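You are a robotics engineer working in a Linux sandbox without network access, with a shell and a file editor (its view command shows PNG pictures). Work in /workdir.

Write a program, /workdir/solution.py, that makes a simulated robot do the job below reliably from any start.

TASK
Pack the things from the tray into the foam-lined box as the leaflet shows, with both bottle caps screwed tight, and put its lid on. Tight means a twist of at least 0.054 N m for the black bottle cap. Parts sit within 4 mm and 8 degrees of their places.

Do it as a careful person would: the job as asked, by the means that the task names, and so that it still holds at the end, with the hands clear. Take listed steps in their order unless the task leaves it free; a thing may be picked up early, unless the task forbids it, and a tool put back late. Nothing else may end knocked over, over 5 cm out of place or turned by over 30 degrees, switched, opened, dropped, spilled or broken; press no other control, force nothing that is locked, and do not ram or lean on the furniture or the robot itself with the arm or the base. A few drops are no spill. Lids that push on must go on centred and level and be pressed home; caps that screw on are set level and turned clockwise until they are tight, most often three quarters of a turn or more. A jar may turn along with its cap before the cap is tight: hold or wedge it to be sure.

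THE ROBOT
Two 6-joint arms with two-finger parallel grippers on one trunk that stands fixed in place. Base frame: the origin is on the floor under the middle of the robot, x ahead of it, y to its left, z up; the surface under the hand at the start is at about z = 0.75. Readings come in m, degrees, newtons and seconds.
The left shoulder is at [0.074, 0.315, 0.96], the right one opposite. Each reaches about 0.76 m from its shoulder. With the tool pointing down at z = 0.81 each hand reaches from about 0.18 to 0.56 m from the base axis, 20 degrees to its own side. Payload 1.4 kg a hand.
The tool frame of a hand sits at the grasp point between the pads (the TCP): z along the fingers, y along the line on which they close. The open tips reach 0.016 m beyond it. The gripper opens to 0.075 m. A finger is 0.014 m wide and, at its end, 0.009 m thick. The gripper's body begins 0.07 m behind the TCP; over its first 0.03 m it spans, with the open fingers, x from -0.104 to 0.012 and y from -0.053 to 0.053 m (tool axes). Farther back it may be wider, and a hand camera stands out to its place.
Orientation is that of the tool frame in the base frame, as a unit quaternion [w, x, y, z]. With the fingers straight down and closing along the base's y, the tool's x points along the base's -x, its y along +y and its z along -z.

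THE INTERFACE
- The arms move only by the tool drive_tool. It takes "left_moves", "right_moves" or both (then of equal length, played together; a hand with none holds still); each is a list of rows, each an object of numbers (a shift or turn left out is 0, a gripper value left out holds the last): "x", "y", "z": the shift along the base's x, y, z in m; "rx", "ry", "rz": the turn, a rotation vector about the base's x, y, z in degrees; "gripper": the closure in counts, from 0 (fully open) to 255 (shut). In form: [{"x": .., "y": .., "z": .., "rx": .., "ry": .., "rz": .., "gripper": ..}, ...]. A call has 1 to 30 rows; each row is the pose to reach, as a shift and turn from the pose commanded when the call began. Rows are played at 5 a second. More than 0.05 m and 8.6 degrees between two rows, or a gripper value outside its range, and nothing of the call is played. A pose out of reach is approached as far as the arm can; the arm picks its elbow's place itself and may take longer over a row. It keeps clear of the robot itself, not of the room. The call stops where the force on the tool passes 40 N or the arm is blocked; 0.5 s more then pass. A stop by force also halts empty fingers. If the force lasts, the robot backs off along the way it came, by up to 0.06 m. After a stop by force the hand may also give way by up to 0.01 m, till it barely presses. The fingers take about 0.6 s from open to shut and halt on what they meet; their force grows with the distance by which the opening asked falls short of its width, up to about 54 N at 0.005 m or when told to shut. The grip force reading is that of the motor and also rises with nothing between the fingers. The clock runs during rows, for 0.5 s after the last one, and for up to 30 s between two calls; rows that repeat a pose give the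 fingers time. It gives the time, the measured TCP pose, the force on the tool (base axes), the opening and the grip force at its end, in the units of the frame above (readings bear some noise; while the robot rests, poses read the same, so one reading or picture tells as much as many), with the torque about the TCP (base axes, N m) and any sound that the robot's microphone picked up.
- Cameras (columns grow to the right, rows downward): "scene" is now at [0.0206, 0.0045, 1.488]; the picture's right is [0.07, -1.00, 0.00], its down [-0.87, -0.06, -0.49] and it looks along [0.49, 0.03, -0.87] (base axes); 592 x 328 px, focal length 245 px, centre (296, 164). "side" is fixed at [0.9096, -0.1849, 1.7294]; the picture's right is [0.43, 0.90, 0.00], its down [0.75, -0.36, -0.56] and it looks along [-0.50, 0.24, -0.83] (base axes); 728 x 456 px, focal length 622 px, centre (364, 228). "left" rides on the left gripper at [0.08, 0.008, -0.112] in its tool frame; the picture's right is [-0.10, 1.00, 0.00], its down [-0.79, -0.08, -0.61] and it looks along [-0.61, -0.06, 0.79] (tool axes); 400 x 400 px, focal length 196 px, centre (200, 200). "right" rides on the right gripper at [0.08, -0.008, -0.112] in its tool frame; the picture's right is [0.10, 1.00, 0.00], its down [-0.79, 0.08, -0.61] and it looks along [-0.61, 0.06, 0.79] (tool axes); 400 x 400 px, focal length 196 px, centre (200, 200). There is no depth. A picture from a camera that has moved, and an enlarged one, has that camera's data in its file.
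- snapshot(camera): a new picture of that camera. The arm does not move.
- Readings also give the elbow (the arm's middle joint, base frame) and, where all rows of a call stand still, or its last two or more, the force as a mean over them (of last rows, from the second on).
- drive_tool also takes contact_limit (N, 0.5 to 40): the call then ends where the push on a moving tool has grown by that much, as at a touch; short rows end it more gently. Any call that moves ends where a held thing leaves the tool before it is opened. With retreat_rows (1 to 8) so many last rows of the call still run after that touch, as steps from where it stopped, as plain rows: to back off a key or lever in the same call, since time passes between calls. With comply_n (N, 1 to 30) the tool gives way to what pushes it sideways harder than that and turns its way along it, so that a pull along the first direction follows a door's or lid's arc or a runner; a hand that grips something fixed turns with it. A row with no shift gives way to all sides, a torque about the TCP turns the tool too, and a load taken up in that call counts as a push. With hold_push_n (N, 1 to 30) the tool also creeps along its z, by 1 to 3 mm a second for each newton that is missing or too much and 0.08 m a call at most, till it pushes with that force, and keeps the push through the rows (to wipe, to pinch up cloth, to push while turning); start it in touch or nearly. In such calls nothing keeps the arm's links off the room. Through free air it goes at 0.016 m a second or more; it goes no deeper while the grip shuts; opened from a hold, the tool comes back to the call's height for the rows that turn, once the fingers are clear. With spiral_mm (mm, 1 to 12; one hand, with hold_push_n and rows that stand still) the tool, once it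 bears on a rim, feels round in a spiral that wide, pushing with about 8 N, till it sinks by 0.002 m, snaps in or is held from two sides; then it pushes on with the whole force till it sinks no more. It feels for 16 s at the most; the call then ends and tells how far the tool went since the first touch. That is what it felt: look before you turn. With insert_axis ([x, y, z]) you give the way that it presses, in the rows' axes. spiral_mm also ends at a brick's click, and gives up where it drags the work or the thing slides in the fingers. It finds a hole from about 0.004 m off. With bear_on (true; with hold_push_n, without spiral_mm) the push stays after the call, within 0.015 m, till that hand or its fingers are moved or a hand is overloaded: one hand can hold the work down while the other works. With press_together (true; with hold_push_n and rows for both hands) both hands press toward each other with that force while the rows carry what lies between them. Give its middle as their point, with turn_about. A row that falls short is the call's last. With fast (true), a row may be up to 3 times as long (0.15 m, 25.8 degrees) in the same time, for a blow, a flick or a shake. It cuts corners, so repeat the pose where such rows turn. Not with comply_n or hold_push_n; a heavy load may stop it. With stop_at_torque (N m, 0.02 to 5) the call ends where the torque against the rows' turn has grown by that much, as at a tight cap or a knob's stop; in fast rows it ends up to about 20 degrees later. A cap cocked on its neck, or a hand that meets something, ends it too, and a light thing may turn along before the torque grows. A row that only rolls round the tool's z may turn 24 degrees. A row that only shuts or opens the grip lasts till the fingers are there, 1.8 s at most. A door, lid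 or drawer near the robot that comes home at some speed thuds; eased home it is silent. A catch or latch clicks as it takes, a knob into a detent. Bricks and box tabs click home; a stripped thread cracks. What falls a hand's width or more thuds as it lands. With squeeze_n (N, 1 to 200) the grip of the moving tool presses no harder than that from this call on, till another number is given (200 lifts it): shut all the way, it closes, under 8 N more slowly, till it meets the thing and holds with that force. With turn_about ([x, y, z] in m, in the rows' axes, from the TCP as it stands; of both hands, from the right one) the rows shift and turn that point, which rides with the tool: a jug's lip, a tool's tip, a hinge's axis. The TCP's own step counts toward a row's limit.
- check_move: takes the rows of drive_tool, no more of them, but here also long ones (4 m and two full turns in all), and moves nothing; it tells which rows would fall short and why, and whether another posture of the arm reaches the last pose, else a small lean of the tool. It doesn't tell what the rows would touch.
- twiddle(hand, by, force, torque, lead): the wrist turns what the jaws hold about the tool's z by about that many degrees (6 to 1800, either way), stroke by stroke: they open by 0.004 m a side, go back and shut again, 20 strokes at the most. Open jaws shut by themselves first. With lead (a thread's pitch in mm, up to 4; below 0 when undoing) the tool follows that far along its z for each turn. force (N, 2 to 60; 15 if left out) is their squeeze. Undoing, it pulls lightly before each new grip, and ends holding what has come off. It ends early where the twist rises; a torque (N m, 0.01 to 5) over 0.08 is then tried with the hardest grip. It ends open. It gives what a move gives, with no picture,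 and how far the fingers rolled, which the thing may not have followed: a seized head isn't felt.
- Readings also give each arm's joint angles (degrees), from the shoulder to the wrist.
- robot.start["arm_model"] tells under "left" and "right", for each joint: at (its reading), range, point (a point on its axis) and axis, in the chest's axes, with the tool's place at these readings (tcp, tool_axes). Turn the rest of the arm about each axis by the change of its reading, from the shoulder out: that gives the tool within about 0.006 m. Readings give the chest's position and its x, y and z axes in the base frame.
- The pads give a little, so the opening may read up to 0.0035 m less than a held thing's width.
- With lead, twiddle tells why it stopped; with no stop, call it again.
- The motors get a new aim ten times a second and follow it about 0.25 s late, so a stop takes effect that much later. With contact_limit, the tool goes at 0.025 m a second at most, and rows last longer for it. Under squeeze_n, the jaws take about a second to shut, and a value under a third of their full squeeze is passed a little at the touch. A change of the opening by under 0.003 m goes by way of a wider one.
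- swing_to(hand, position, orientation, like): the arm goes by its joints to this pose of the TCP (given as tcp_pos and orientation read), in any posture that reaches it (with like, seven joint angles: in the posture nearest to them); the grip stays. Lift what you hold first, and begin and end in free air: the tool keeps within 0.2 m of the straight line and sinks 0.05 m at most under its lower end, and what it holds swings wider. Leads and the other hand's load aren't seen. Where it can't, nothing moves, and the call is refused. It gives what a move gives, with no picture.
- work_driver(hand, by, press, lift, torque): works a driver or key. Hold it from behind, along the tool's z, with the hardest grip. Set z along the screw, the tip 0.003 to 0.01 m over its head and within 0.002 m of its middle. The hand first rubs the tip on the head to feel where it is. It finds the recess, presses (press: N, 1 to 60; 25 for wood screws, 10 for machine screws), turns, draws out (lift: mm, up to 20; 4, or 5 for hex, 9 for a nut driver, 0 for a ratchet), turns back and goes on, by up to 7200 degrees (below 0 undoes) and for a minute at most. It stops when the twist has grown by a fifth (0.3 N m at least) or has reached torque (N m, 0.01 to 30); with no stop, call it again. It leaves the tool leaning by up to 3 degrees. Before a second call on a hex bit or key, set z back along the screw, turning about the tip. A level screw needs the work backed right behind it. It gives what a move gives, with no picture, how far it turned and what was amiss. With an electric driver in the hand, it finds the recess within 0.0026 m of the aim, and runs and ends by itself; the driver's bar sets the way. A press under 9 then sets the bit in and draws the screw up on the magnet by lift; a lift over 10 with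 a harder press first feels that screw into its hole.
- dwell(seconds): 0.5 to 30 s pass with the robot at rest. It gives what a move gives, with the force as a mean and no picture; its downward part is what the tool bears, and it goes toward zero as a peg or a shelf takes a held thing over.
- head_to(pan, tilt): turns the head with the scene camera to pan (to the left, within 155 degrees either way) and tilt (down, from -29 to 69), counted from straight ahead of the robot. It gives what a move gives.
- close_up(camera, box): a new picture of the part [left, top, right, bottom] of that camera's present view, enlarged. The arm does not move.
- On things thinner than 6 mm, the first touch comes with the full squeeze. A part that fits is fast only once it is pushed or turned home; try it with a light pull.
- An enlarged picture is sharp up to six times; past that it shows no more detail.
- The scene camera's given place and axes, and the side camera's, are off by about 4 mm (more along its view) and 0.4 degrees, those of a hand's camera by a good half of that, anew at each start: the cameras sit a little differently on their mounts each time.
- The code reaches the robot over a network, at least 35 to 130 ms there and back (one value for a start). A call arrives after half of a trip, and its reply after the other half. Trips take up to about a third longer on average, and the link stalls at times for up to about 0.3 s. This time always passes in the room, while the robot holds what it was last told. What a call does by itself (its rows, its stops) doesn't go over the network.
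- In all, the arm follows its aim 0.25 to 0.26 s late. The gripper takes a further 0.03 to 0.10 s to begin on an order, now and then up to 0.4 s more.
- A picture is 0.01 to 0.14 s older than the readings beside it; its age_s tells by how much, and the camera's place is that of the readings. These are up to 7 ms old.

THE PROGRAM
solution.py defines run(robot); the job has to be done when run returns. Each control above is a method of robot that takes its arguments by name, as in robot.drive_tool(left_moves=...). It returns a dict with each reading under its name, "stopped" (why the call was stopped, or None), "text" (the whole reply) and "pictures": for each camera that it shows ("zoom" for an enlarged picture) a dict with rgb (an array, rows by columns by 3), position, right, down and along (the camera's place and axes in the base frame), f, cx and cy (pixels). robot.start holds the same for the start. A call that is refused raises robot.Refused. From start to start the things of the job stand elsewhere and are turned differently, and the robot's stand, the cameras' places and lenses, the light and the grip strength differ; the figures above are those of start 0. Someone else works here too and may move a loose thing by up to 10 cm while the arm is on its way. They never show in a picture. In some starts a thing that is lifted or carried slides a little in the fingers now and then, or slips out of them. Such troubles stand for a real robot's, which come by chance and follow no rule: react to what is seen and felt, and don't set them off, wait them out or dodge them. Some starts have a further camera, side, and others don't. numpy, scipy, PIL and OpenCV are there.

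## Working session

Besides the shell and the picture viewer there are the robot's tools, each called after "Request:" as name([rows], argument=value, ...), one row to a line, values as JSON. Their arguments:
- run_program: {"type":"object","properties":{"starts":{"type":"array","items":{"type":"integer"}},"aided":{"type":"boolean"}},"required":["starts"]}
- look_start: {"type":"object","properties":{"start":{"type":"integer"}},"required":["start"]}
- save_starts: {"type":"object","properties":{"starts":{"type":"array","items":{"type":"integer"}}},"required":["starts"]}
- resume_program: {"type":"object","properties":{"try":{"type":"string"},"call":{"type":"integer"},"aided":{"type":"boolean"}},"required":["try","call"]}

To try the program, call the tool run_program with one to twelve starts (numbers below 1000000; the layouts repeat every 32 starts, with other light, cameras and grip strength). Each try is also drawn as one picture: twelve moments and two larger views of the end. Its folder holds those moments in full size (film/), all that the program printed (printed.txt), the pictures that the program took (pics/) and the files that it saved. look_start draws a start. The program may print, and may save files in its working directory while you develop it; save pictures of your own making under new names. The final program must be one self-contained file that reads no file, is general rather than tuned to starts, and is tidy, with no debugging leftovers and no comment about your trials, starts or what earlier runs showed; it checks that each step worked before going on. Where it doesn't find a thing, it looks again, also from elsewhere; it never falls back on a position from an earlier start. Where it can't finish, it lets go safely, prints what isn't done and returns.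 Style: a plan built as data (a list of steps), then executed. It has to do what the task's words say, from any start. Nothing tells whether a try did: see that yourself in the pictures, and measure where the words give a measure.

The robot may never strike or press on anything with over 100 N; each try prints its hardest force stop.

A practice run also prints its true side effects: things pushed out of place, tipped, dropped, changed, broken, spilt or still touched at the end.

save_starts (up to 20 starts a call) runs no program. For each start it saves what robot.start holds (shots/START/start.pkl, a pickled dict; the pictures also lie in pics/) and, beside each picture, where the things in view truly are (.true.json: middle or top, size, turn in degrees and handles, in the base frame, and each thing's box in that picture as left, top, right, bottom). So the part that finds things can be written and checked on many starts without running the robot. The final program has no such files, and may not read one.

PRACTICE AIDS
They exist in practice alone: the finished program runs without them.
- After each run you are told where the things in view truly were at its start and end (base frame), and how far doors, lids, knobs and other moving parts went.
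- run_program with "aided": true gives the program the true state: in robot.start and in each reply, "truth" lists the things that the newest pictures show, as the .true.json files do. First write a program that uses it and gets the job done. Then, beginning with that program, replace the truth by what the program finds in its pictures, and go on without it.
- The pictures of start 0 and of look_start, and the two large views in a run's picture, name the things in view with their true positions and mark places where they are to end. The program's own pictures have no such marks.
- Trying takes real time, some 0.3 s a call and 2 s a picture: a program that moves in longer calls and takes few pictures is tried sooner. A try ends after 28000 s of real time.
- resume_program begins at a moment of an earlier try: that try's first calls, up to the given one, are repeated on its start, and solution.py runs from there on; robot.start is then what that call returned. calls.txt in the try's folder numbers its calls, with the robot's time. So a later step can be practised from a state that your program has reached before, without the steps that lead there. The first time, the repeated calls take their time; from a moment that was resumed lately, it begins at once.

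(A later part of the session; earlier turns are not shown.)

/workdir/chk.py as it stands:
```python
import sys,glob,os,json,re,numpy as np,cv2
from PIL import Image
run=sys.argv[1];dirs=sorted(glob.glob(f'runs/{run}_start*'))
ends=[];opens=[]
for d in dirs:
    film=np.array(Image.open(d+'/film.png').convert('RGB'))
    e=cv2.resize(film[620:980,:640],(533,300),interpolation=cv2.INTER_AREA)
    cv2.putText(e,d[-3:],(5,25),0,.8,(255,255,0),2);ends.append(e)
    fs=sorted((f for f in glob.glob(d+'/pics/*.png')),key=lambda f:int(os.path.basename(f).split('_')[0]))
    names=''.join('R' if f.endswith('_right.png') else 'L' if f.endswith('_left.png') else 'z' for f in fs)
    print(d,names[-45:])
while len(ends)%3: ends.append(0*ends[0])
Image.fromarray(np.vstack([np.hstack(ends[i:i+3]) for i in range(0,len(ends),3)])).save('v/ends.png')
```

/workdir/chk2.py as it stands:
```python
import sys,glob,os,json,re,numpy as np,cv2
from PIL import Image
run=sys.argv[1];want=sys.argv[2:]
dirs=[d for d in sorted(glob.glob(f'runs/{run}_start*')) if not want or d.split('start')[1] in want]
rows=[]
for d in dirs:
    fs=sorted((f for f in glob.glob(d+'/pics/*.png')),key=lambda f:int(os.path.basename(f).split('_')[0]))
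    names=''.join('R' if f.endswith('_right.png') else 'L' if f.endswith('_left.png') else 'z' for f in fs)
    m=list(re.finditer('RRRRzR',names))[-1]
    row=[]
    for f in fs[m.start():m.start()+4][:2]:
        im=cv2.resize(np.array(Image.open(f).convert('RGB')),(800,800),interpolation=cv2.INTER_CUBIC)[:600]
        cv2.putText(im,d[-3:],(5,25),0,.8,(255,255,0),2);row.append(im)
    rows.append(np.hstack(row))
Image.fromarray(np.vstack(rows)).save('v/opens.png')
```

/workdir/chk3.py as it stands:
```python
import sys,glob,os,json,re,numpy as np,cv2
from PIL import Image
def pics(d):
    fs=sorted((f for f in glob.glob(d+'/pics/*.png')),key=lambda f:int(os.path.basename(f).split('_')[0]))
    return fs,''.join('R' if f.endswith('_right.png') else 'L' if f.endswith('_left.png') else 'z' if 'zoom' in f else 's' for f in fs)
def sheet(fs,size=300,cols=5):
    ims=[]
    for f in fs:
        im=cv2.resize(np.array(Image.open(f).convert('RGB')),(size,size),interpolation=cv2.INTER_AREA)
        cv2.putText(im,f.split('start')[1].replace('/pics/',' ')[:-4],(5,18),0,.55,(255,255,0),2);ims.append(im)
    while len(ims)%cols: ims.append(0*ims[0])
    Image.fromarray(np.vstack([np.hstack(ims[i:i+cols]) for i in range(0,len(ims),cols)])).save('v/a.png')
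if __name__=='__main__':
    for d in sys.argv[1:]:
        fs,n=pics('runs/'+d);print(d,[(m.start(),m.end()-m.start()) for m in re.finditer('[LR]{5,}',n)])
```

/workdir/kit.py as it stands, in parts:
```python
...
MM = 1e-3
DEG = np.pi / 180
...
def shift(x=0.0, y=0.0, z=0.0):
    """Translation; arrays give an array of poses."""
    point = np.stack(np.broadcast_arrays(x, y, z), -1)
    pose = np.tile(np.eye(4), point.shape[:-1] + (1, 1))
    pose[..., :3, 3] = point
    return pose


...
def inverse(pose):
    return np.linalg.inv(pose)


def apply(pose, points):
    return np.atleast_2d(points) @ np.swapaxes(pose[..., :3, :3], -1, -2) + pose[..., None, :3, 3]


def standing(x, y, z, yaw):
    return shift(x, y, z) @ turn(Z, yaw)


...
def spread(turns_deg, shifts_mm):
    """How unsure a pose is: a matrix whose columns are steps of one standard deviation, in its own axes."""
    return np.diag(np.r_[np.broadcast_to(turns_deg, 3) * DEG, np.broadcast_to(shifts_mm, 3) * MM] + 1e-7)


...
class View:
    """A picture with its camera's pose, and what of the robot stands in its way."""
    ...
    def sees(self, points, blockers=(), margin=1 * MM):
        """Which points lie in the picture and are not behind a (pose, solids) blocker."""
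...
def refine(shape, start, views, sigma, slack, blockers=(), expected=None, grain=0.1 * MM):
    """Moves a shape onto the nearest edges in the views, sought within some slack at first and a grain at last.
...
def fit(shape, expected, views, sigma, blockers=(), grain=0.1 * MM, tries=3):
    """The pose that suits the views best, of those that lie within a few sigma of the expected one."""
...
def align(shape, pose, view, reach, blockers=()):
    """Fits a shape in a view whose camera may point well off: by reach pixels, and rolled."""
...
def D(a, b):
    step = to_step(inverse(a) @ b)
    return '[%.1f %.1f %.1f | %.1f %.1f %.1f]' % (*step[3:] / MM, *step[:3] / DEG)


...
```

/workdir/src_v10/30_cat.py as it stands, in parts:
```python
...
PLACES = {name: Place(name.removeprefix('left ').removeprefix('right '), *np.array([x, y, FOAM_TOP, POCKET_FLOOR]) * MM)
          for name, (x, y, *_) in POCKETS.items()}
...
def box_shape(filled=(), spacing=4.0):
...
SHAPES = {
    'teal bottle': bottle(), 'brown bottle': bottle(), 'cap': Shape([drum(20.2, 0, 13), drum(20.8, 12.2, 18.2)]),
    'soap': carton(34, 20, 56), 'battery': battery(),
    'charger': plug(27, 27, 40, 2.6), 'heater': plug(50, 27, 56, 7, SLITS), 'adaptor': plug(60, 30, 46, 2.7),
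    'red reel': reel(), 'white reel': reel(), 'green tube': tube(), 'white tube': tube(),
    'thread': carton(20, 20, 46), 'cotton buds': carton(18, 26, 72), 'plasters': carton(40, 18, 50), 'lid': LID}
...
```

```bash
cd /workdir; python chk.py 043 >/dev/null; python chk2.py 043 251 252 254; python chk3.py 043_start244 043_start250 043_start251 043_start253 043_start254 043_start255; python -c "
from chk3 import *
fs,n=pics('runs/043_start251');print(len(fs));print(n)"
```

```text
043_start244 [(6, 12), (19, 10), (30, 15), (217, 22), (312, 18), (402, 6)]
043_start250 [(6, 10), (17, 10), (28, 15), (171, 18)]
043_start251 [(6, 10), (17, 10), (28, 15)]
043_start253 [(6, 10), (17, 10), (28, 15), (89, 18)]
043_start254 [(6, 10), (17, 10), (28, 15), (160, 18)]
043_start255 [(6, 10), (17, 10), (28, 15), (68, 18)]
251
sLRsssRRRRRRRRRRsLLLLLLLLLLsRRRLLLLLLLLLLLLzzzzLzzzzzzzzzLzzzzzzzRzzzzzzzzzRzzzLzzzzzzzzzRzzzLzzzzzzzzzLzzzzzzzLzzzzLzzRzzzzzzzLzzzzzLzzLzzzzzzzLzzzzzzzLzzzzzzzLzzzzLzzRzzzzzzzLzzzzzzzLzzzzzzzLzzzzzzzzzzzzzzLzzzzLzzRzzzzzzzzLzzzzzzzLzzzzzzRRRRzRzzzzzz
```

View /workdir/v/ends.png

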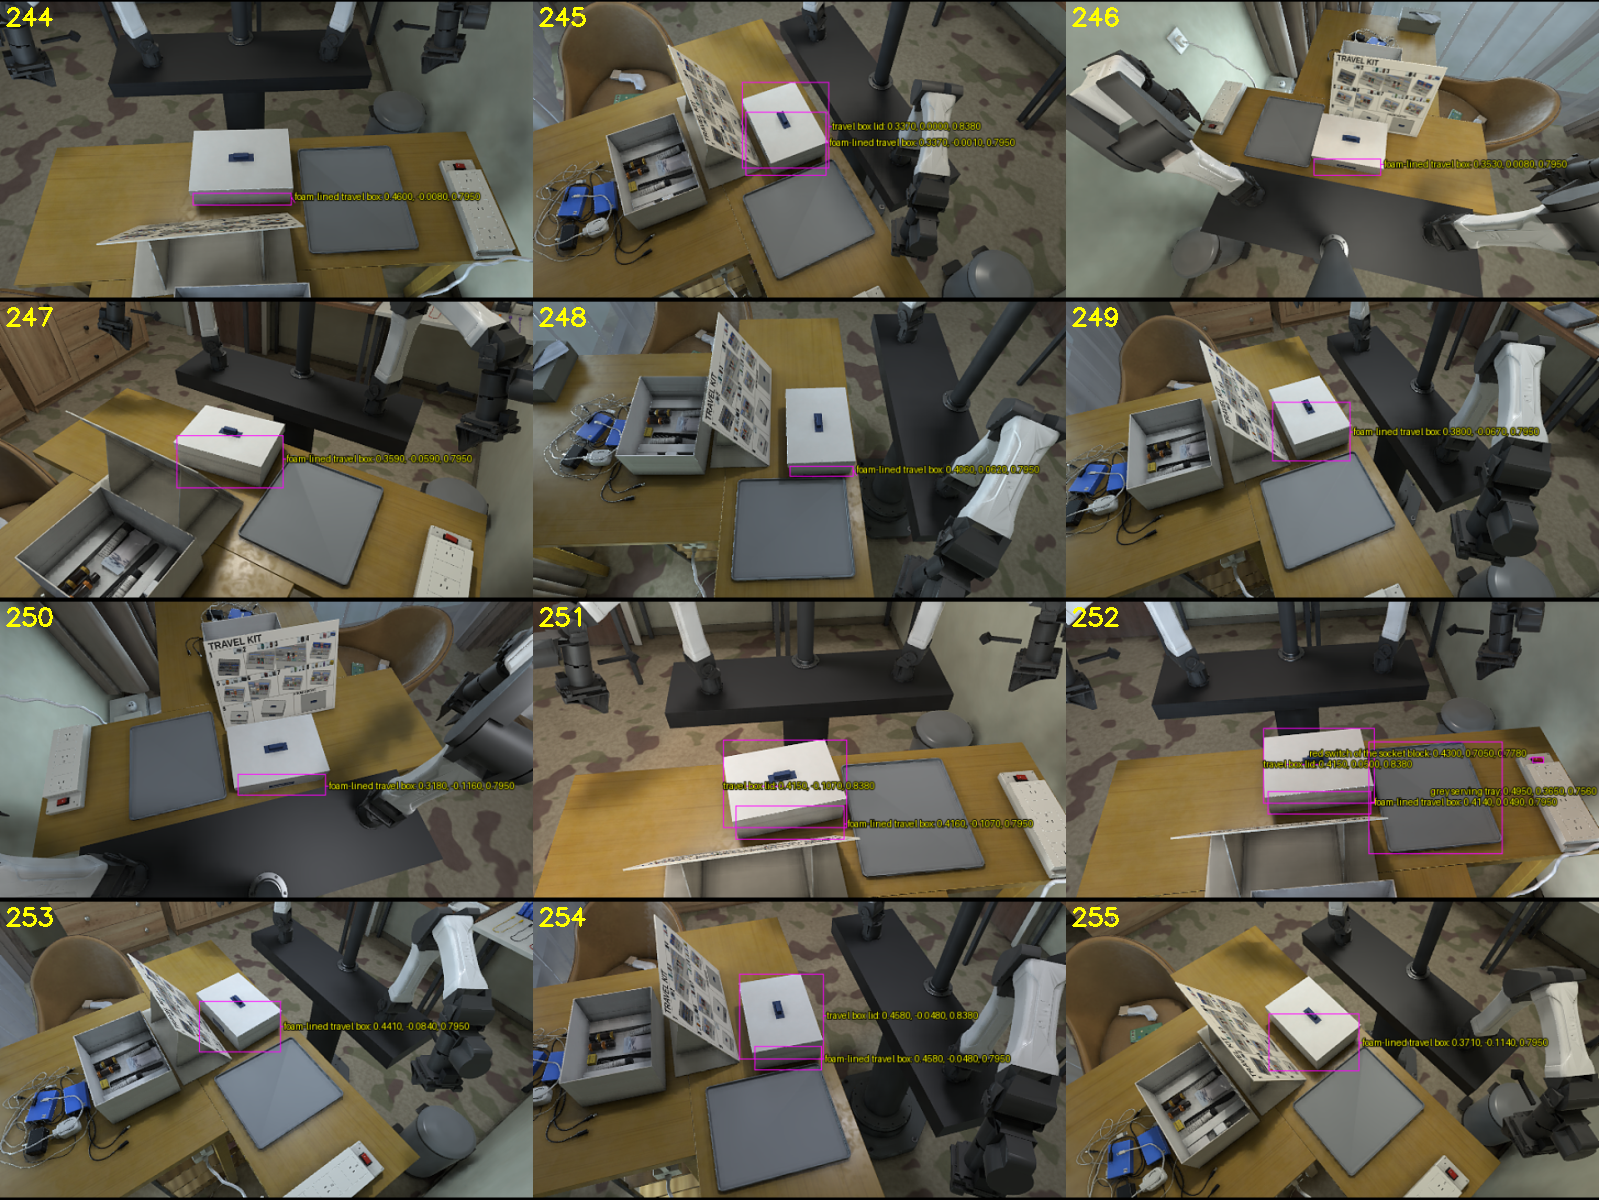

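View /workdir/v/opens.png

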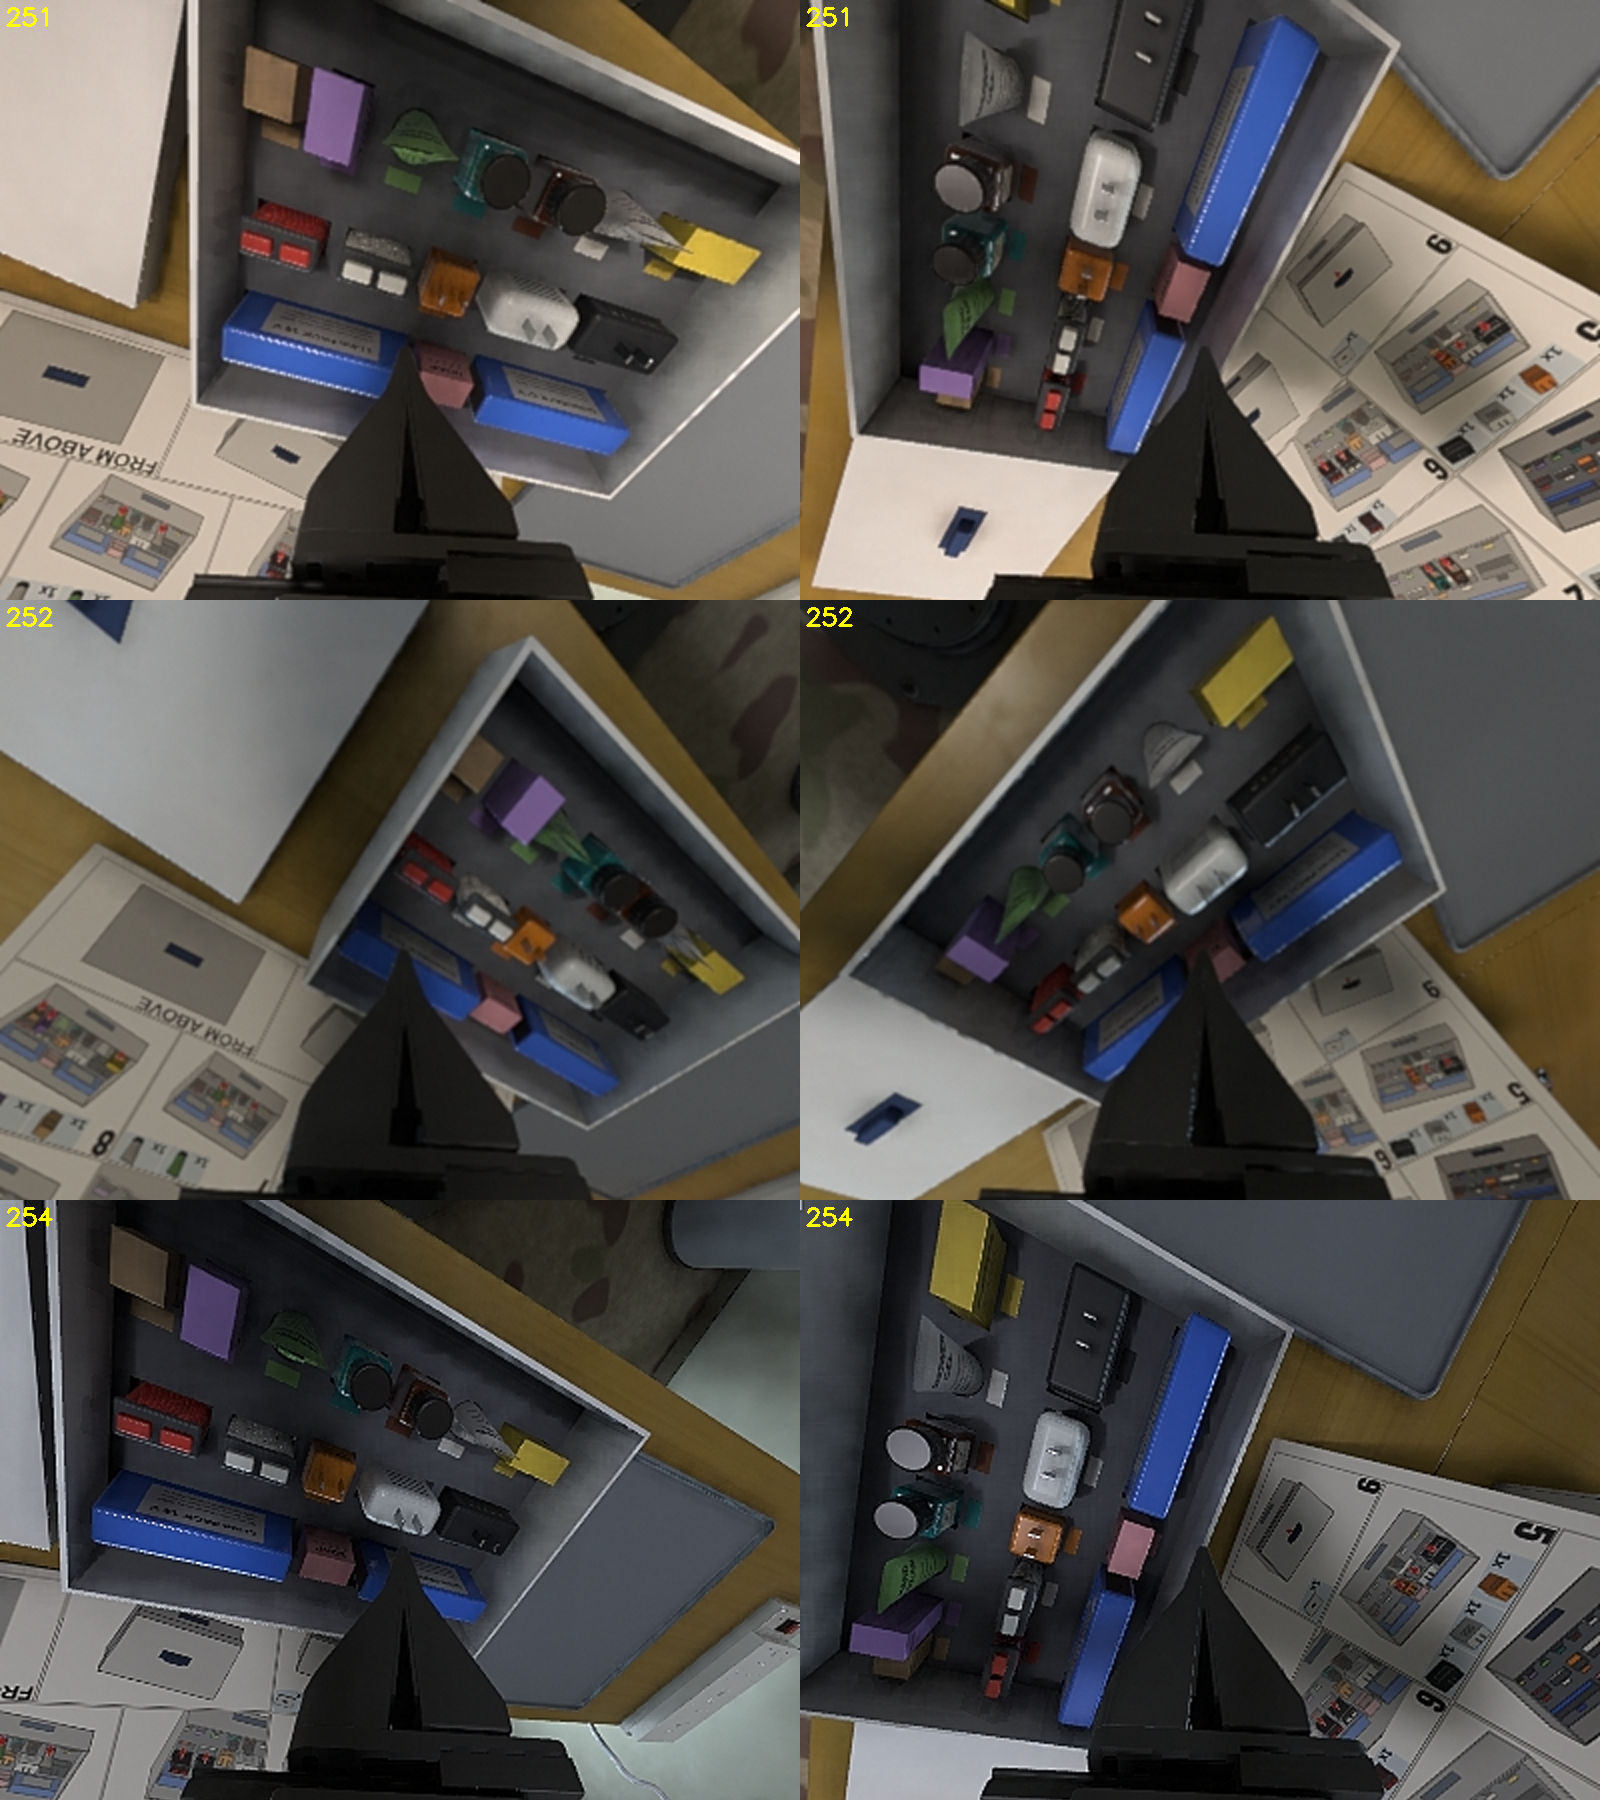

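```bash
cd /workdir; python - <<'E'
from chk3 import *
a,_=pics('runs/043_start251');b,_=pics('runs/043_start253');c,_=pics('runs/043_start255')
sheet(a[183:207]+b[86:89]+c[65:68],300,6)
E
```

```text
(no output)
```

View /workdir/v/a.png

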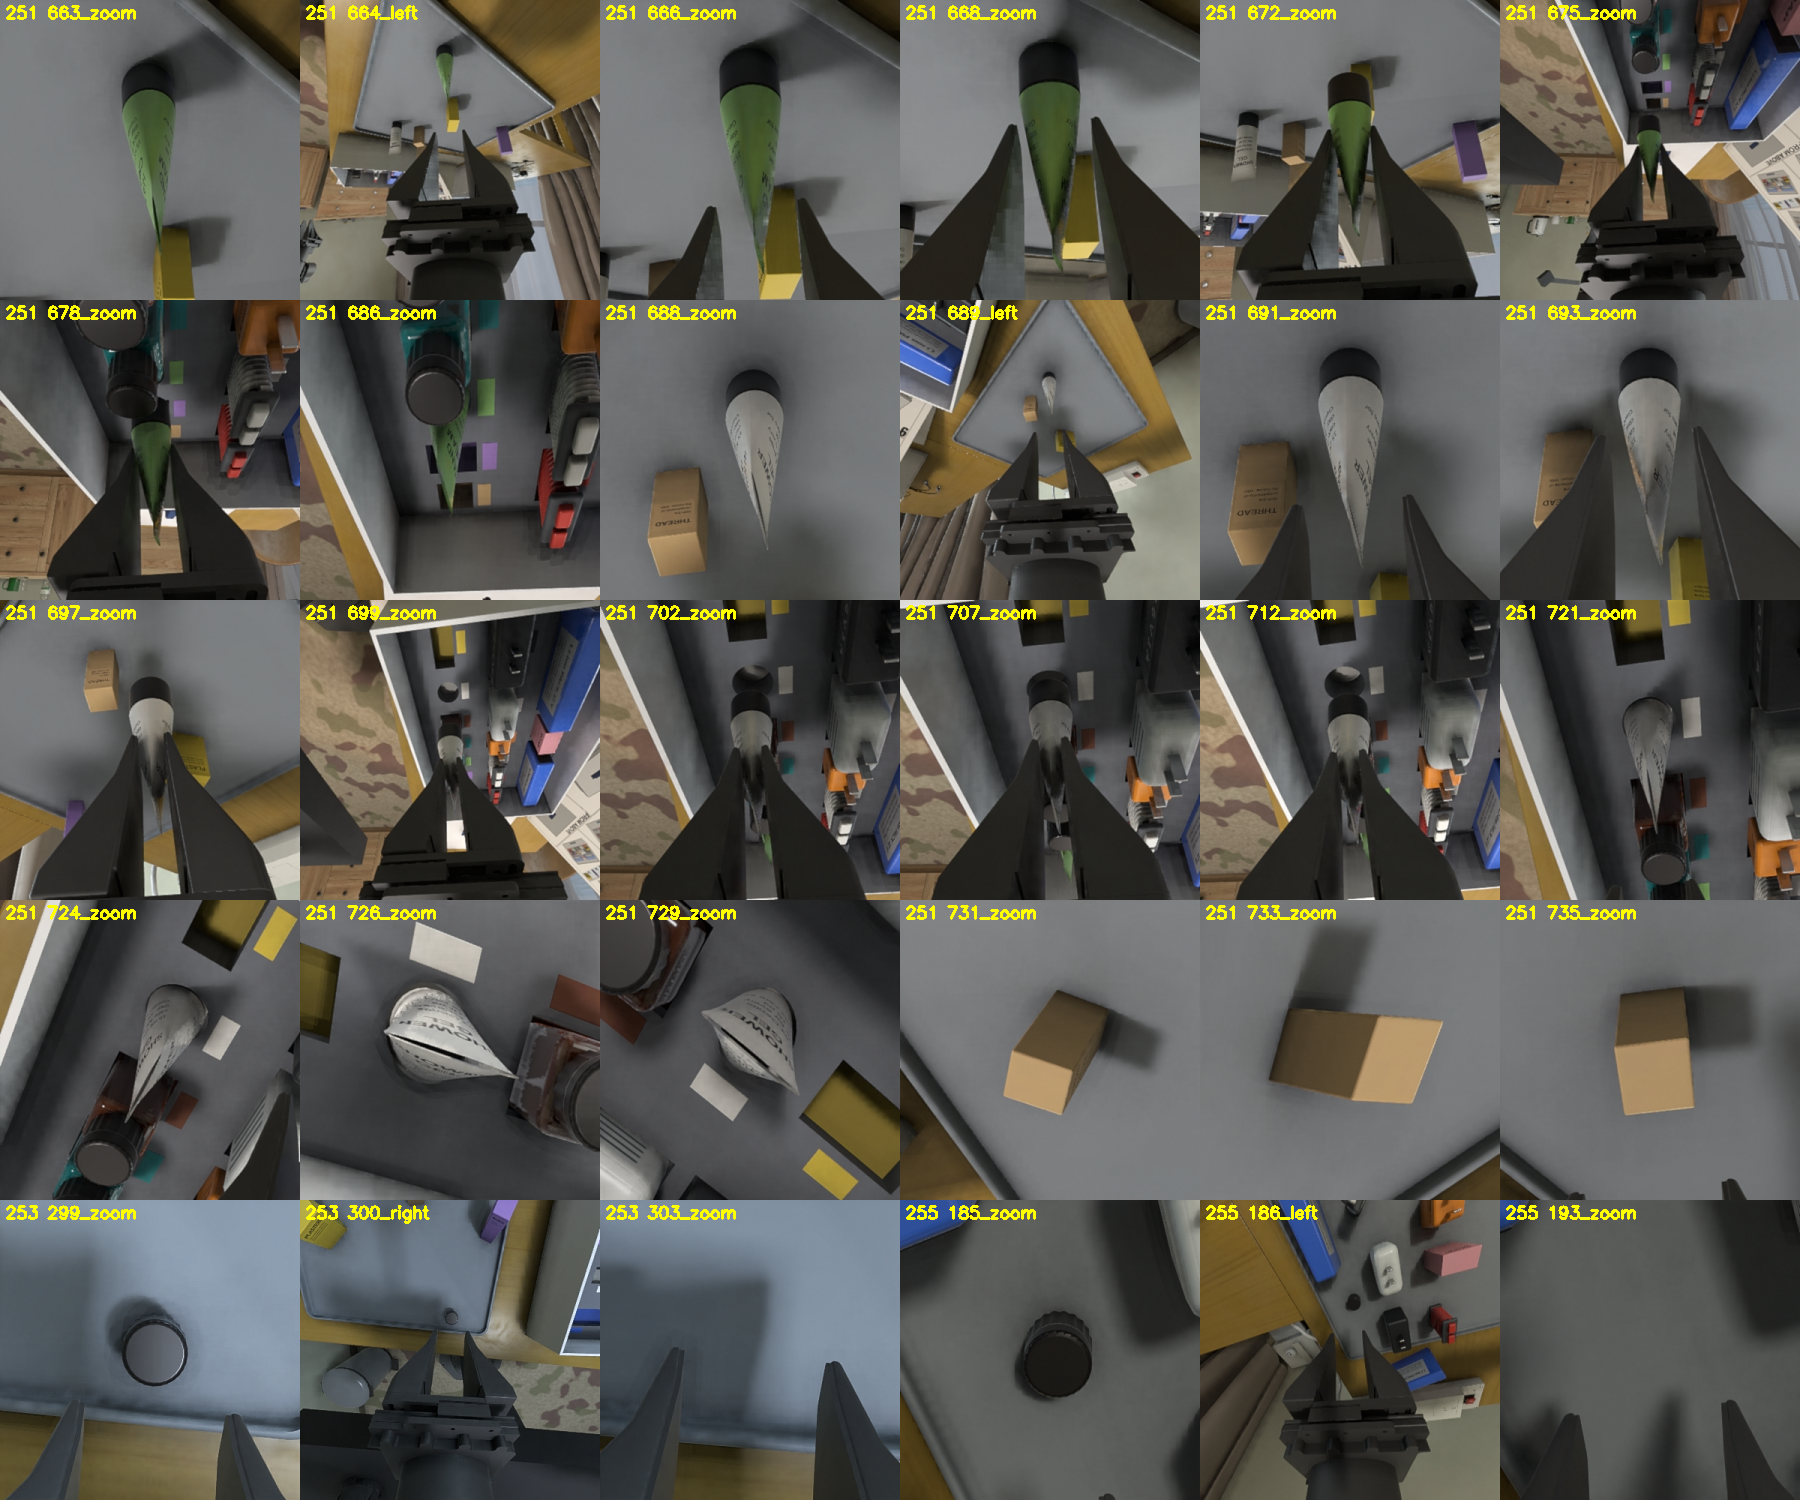

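```bash
cd /workdir; sed -n 1,113p src/30_cat.py | grep -n -i "tube\|def box_shape" ; cat > t111.py <<'E'
from dev import *
from chk3 import pics,sheet
def load(f):
    d=json.load(open(f[:-4]+'.json'));d['rgb']=np.array(Image.open(f).convert('RGB'));return View(d)
def fixed(v,box,filled):
    sh=box_shape(frozenset(filled))
    found=align(sh,box,v,int(60*v.focal/196)) 
    found=refine(sh,found.pose,[v],spread(5,10),1.5*MM)
    v.pose=box@inverse(found.pose)@v.pose
    return found
if __name__=='__main__':
    fs,n=pics('runs/043_start251');box=standing(.416,-.107,.75,-82*DEG)
    pl=PLACES['green tube'];home=box@shift(pl.x,pl.y,pl.floor)
    order=['teal bottle','brown bottle','soap','left battery','right battery','charger','adaptor','heater','red reel','white reel','green tube']
    for i in [190,196,197,198,199]+list(range(214,244)):
        v=load(fs[i])
        if not v.sees(apply(home,(0,0,.06))).all(): continue
        f=fixed(v,box,order)
        t=fit(SHAPES['green tube'],home,[v],spread((1.5,1.5,6),(1,1,1)))
        print(fs[i][-14:],round(f.support,2),f.count,round(t.support,2),t.count,D(home,t.pose))
    sheet(fs[211:241],300,6)
E
python t111.py
```

```text
8:    'plasters': (-105, -55, 42, 20), 'white tube': (-58, -55, 24, 0), 'brown bottle': (-18, -55, 26, 26),
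9:    'teal bottle': (18, -55, 26, 26), 'green tube': (56, -55, 24, 0), 'cotton buds': (90, -55, 20, 28),
31:def box_shape(filled=(), spacing=4.0):
71:def tube():
92:    'red reel': reel(), 'white reel': reel(), 'green tube': tube(), 'white tube': tube(),
s/686_zoom.png 0.77 225 0.49 136 [0.2 0.4 0.3 | 0.4 0.3 5.2]
s/699_zoom.png 0.57 627 0.48 127 [0.5 -1.8 0.6 | 1.7 0.4 -2.9]
s/702_zoom.png 0.38 275 0.25 131 [-0.2 1.7 -0.1 | -2.4 -0.3 1.4]
s/707_zoom.png 0.33 326 0.25 125 [0.0 -0.3 -0.0 | -0.1 -0.0 0.7]
s/712_zoom.png 0.38 362 0.34 99 [0.1 -0.2 0.1 | -0.6 0.0 1.9]
s/777_zoom.png 0.59 498 0.31 129 [0.2 0.0 -0.1 | 0.5 0.4 1.4]
s/780_zoom.png 0.53 149 0.34 114 [-0.3 0.8 0.3 | -2.3 -0.5 -0.4]
s/792_left.png 0.65 608 0.7 137 [-0.1 0.3 -0.5 | -0.6 0.1 1.2]
s/803_zoom.png 0.59 626 0.42 126 [0.1 0.8 0.2 | -0.4 0.1 -0.0]
s/806_zoom.png 0.37 299 0.53 72 [0.0 -1.3 0.1 | 1.3 0.1 -1.3]
s/835_zoom.png 0.43 189 0.28 60 [-0.2 0.2 -0.2 | -0.1 -0.3 -3.4]
/847_right.png 0.66 625 0.89 166 [1.6 0.1 -0.2 | -0.1 1.0 6.6]
/849_right.png 0.7 575 0.71 136 [0.5 -0.1 0.3 | 0.0 0.7 5.1]
/853_right.png 0.86 441 0.71 108 [0.8 0.5 0.0 | 0.9 -1.4 4.7]
/855_right.png 0.76 707 0.74 130 [-0.2 0.0 0.0 | -0.4 -0.5 4.6]
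```

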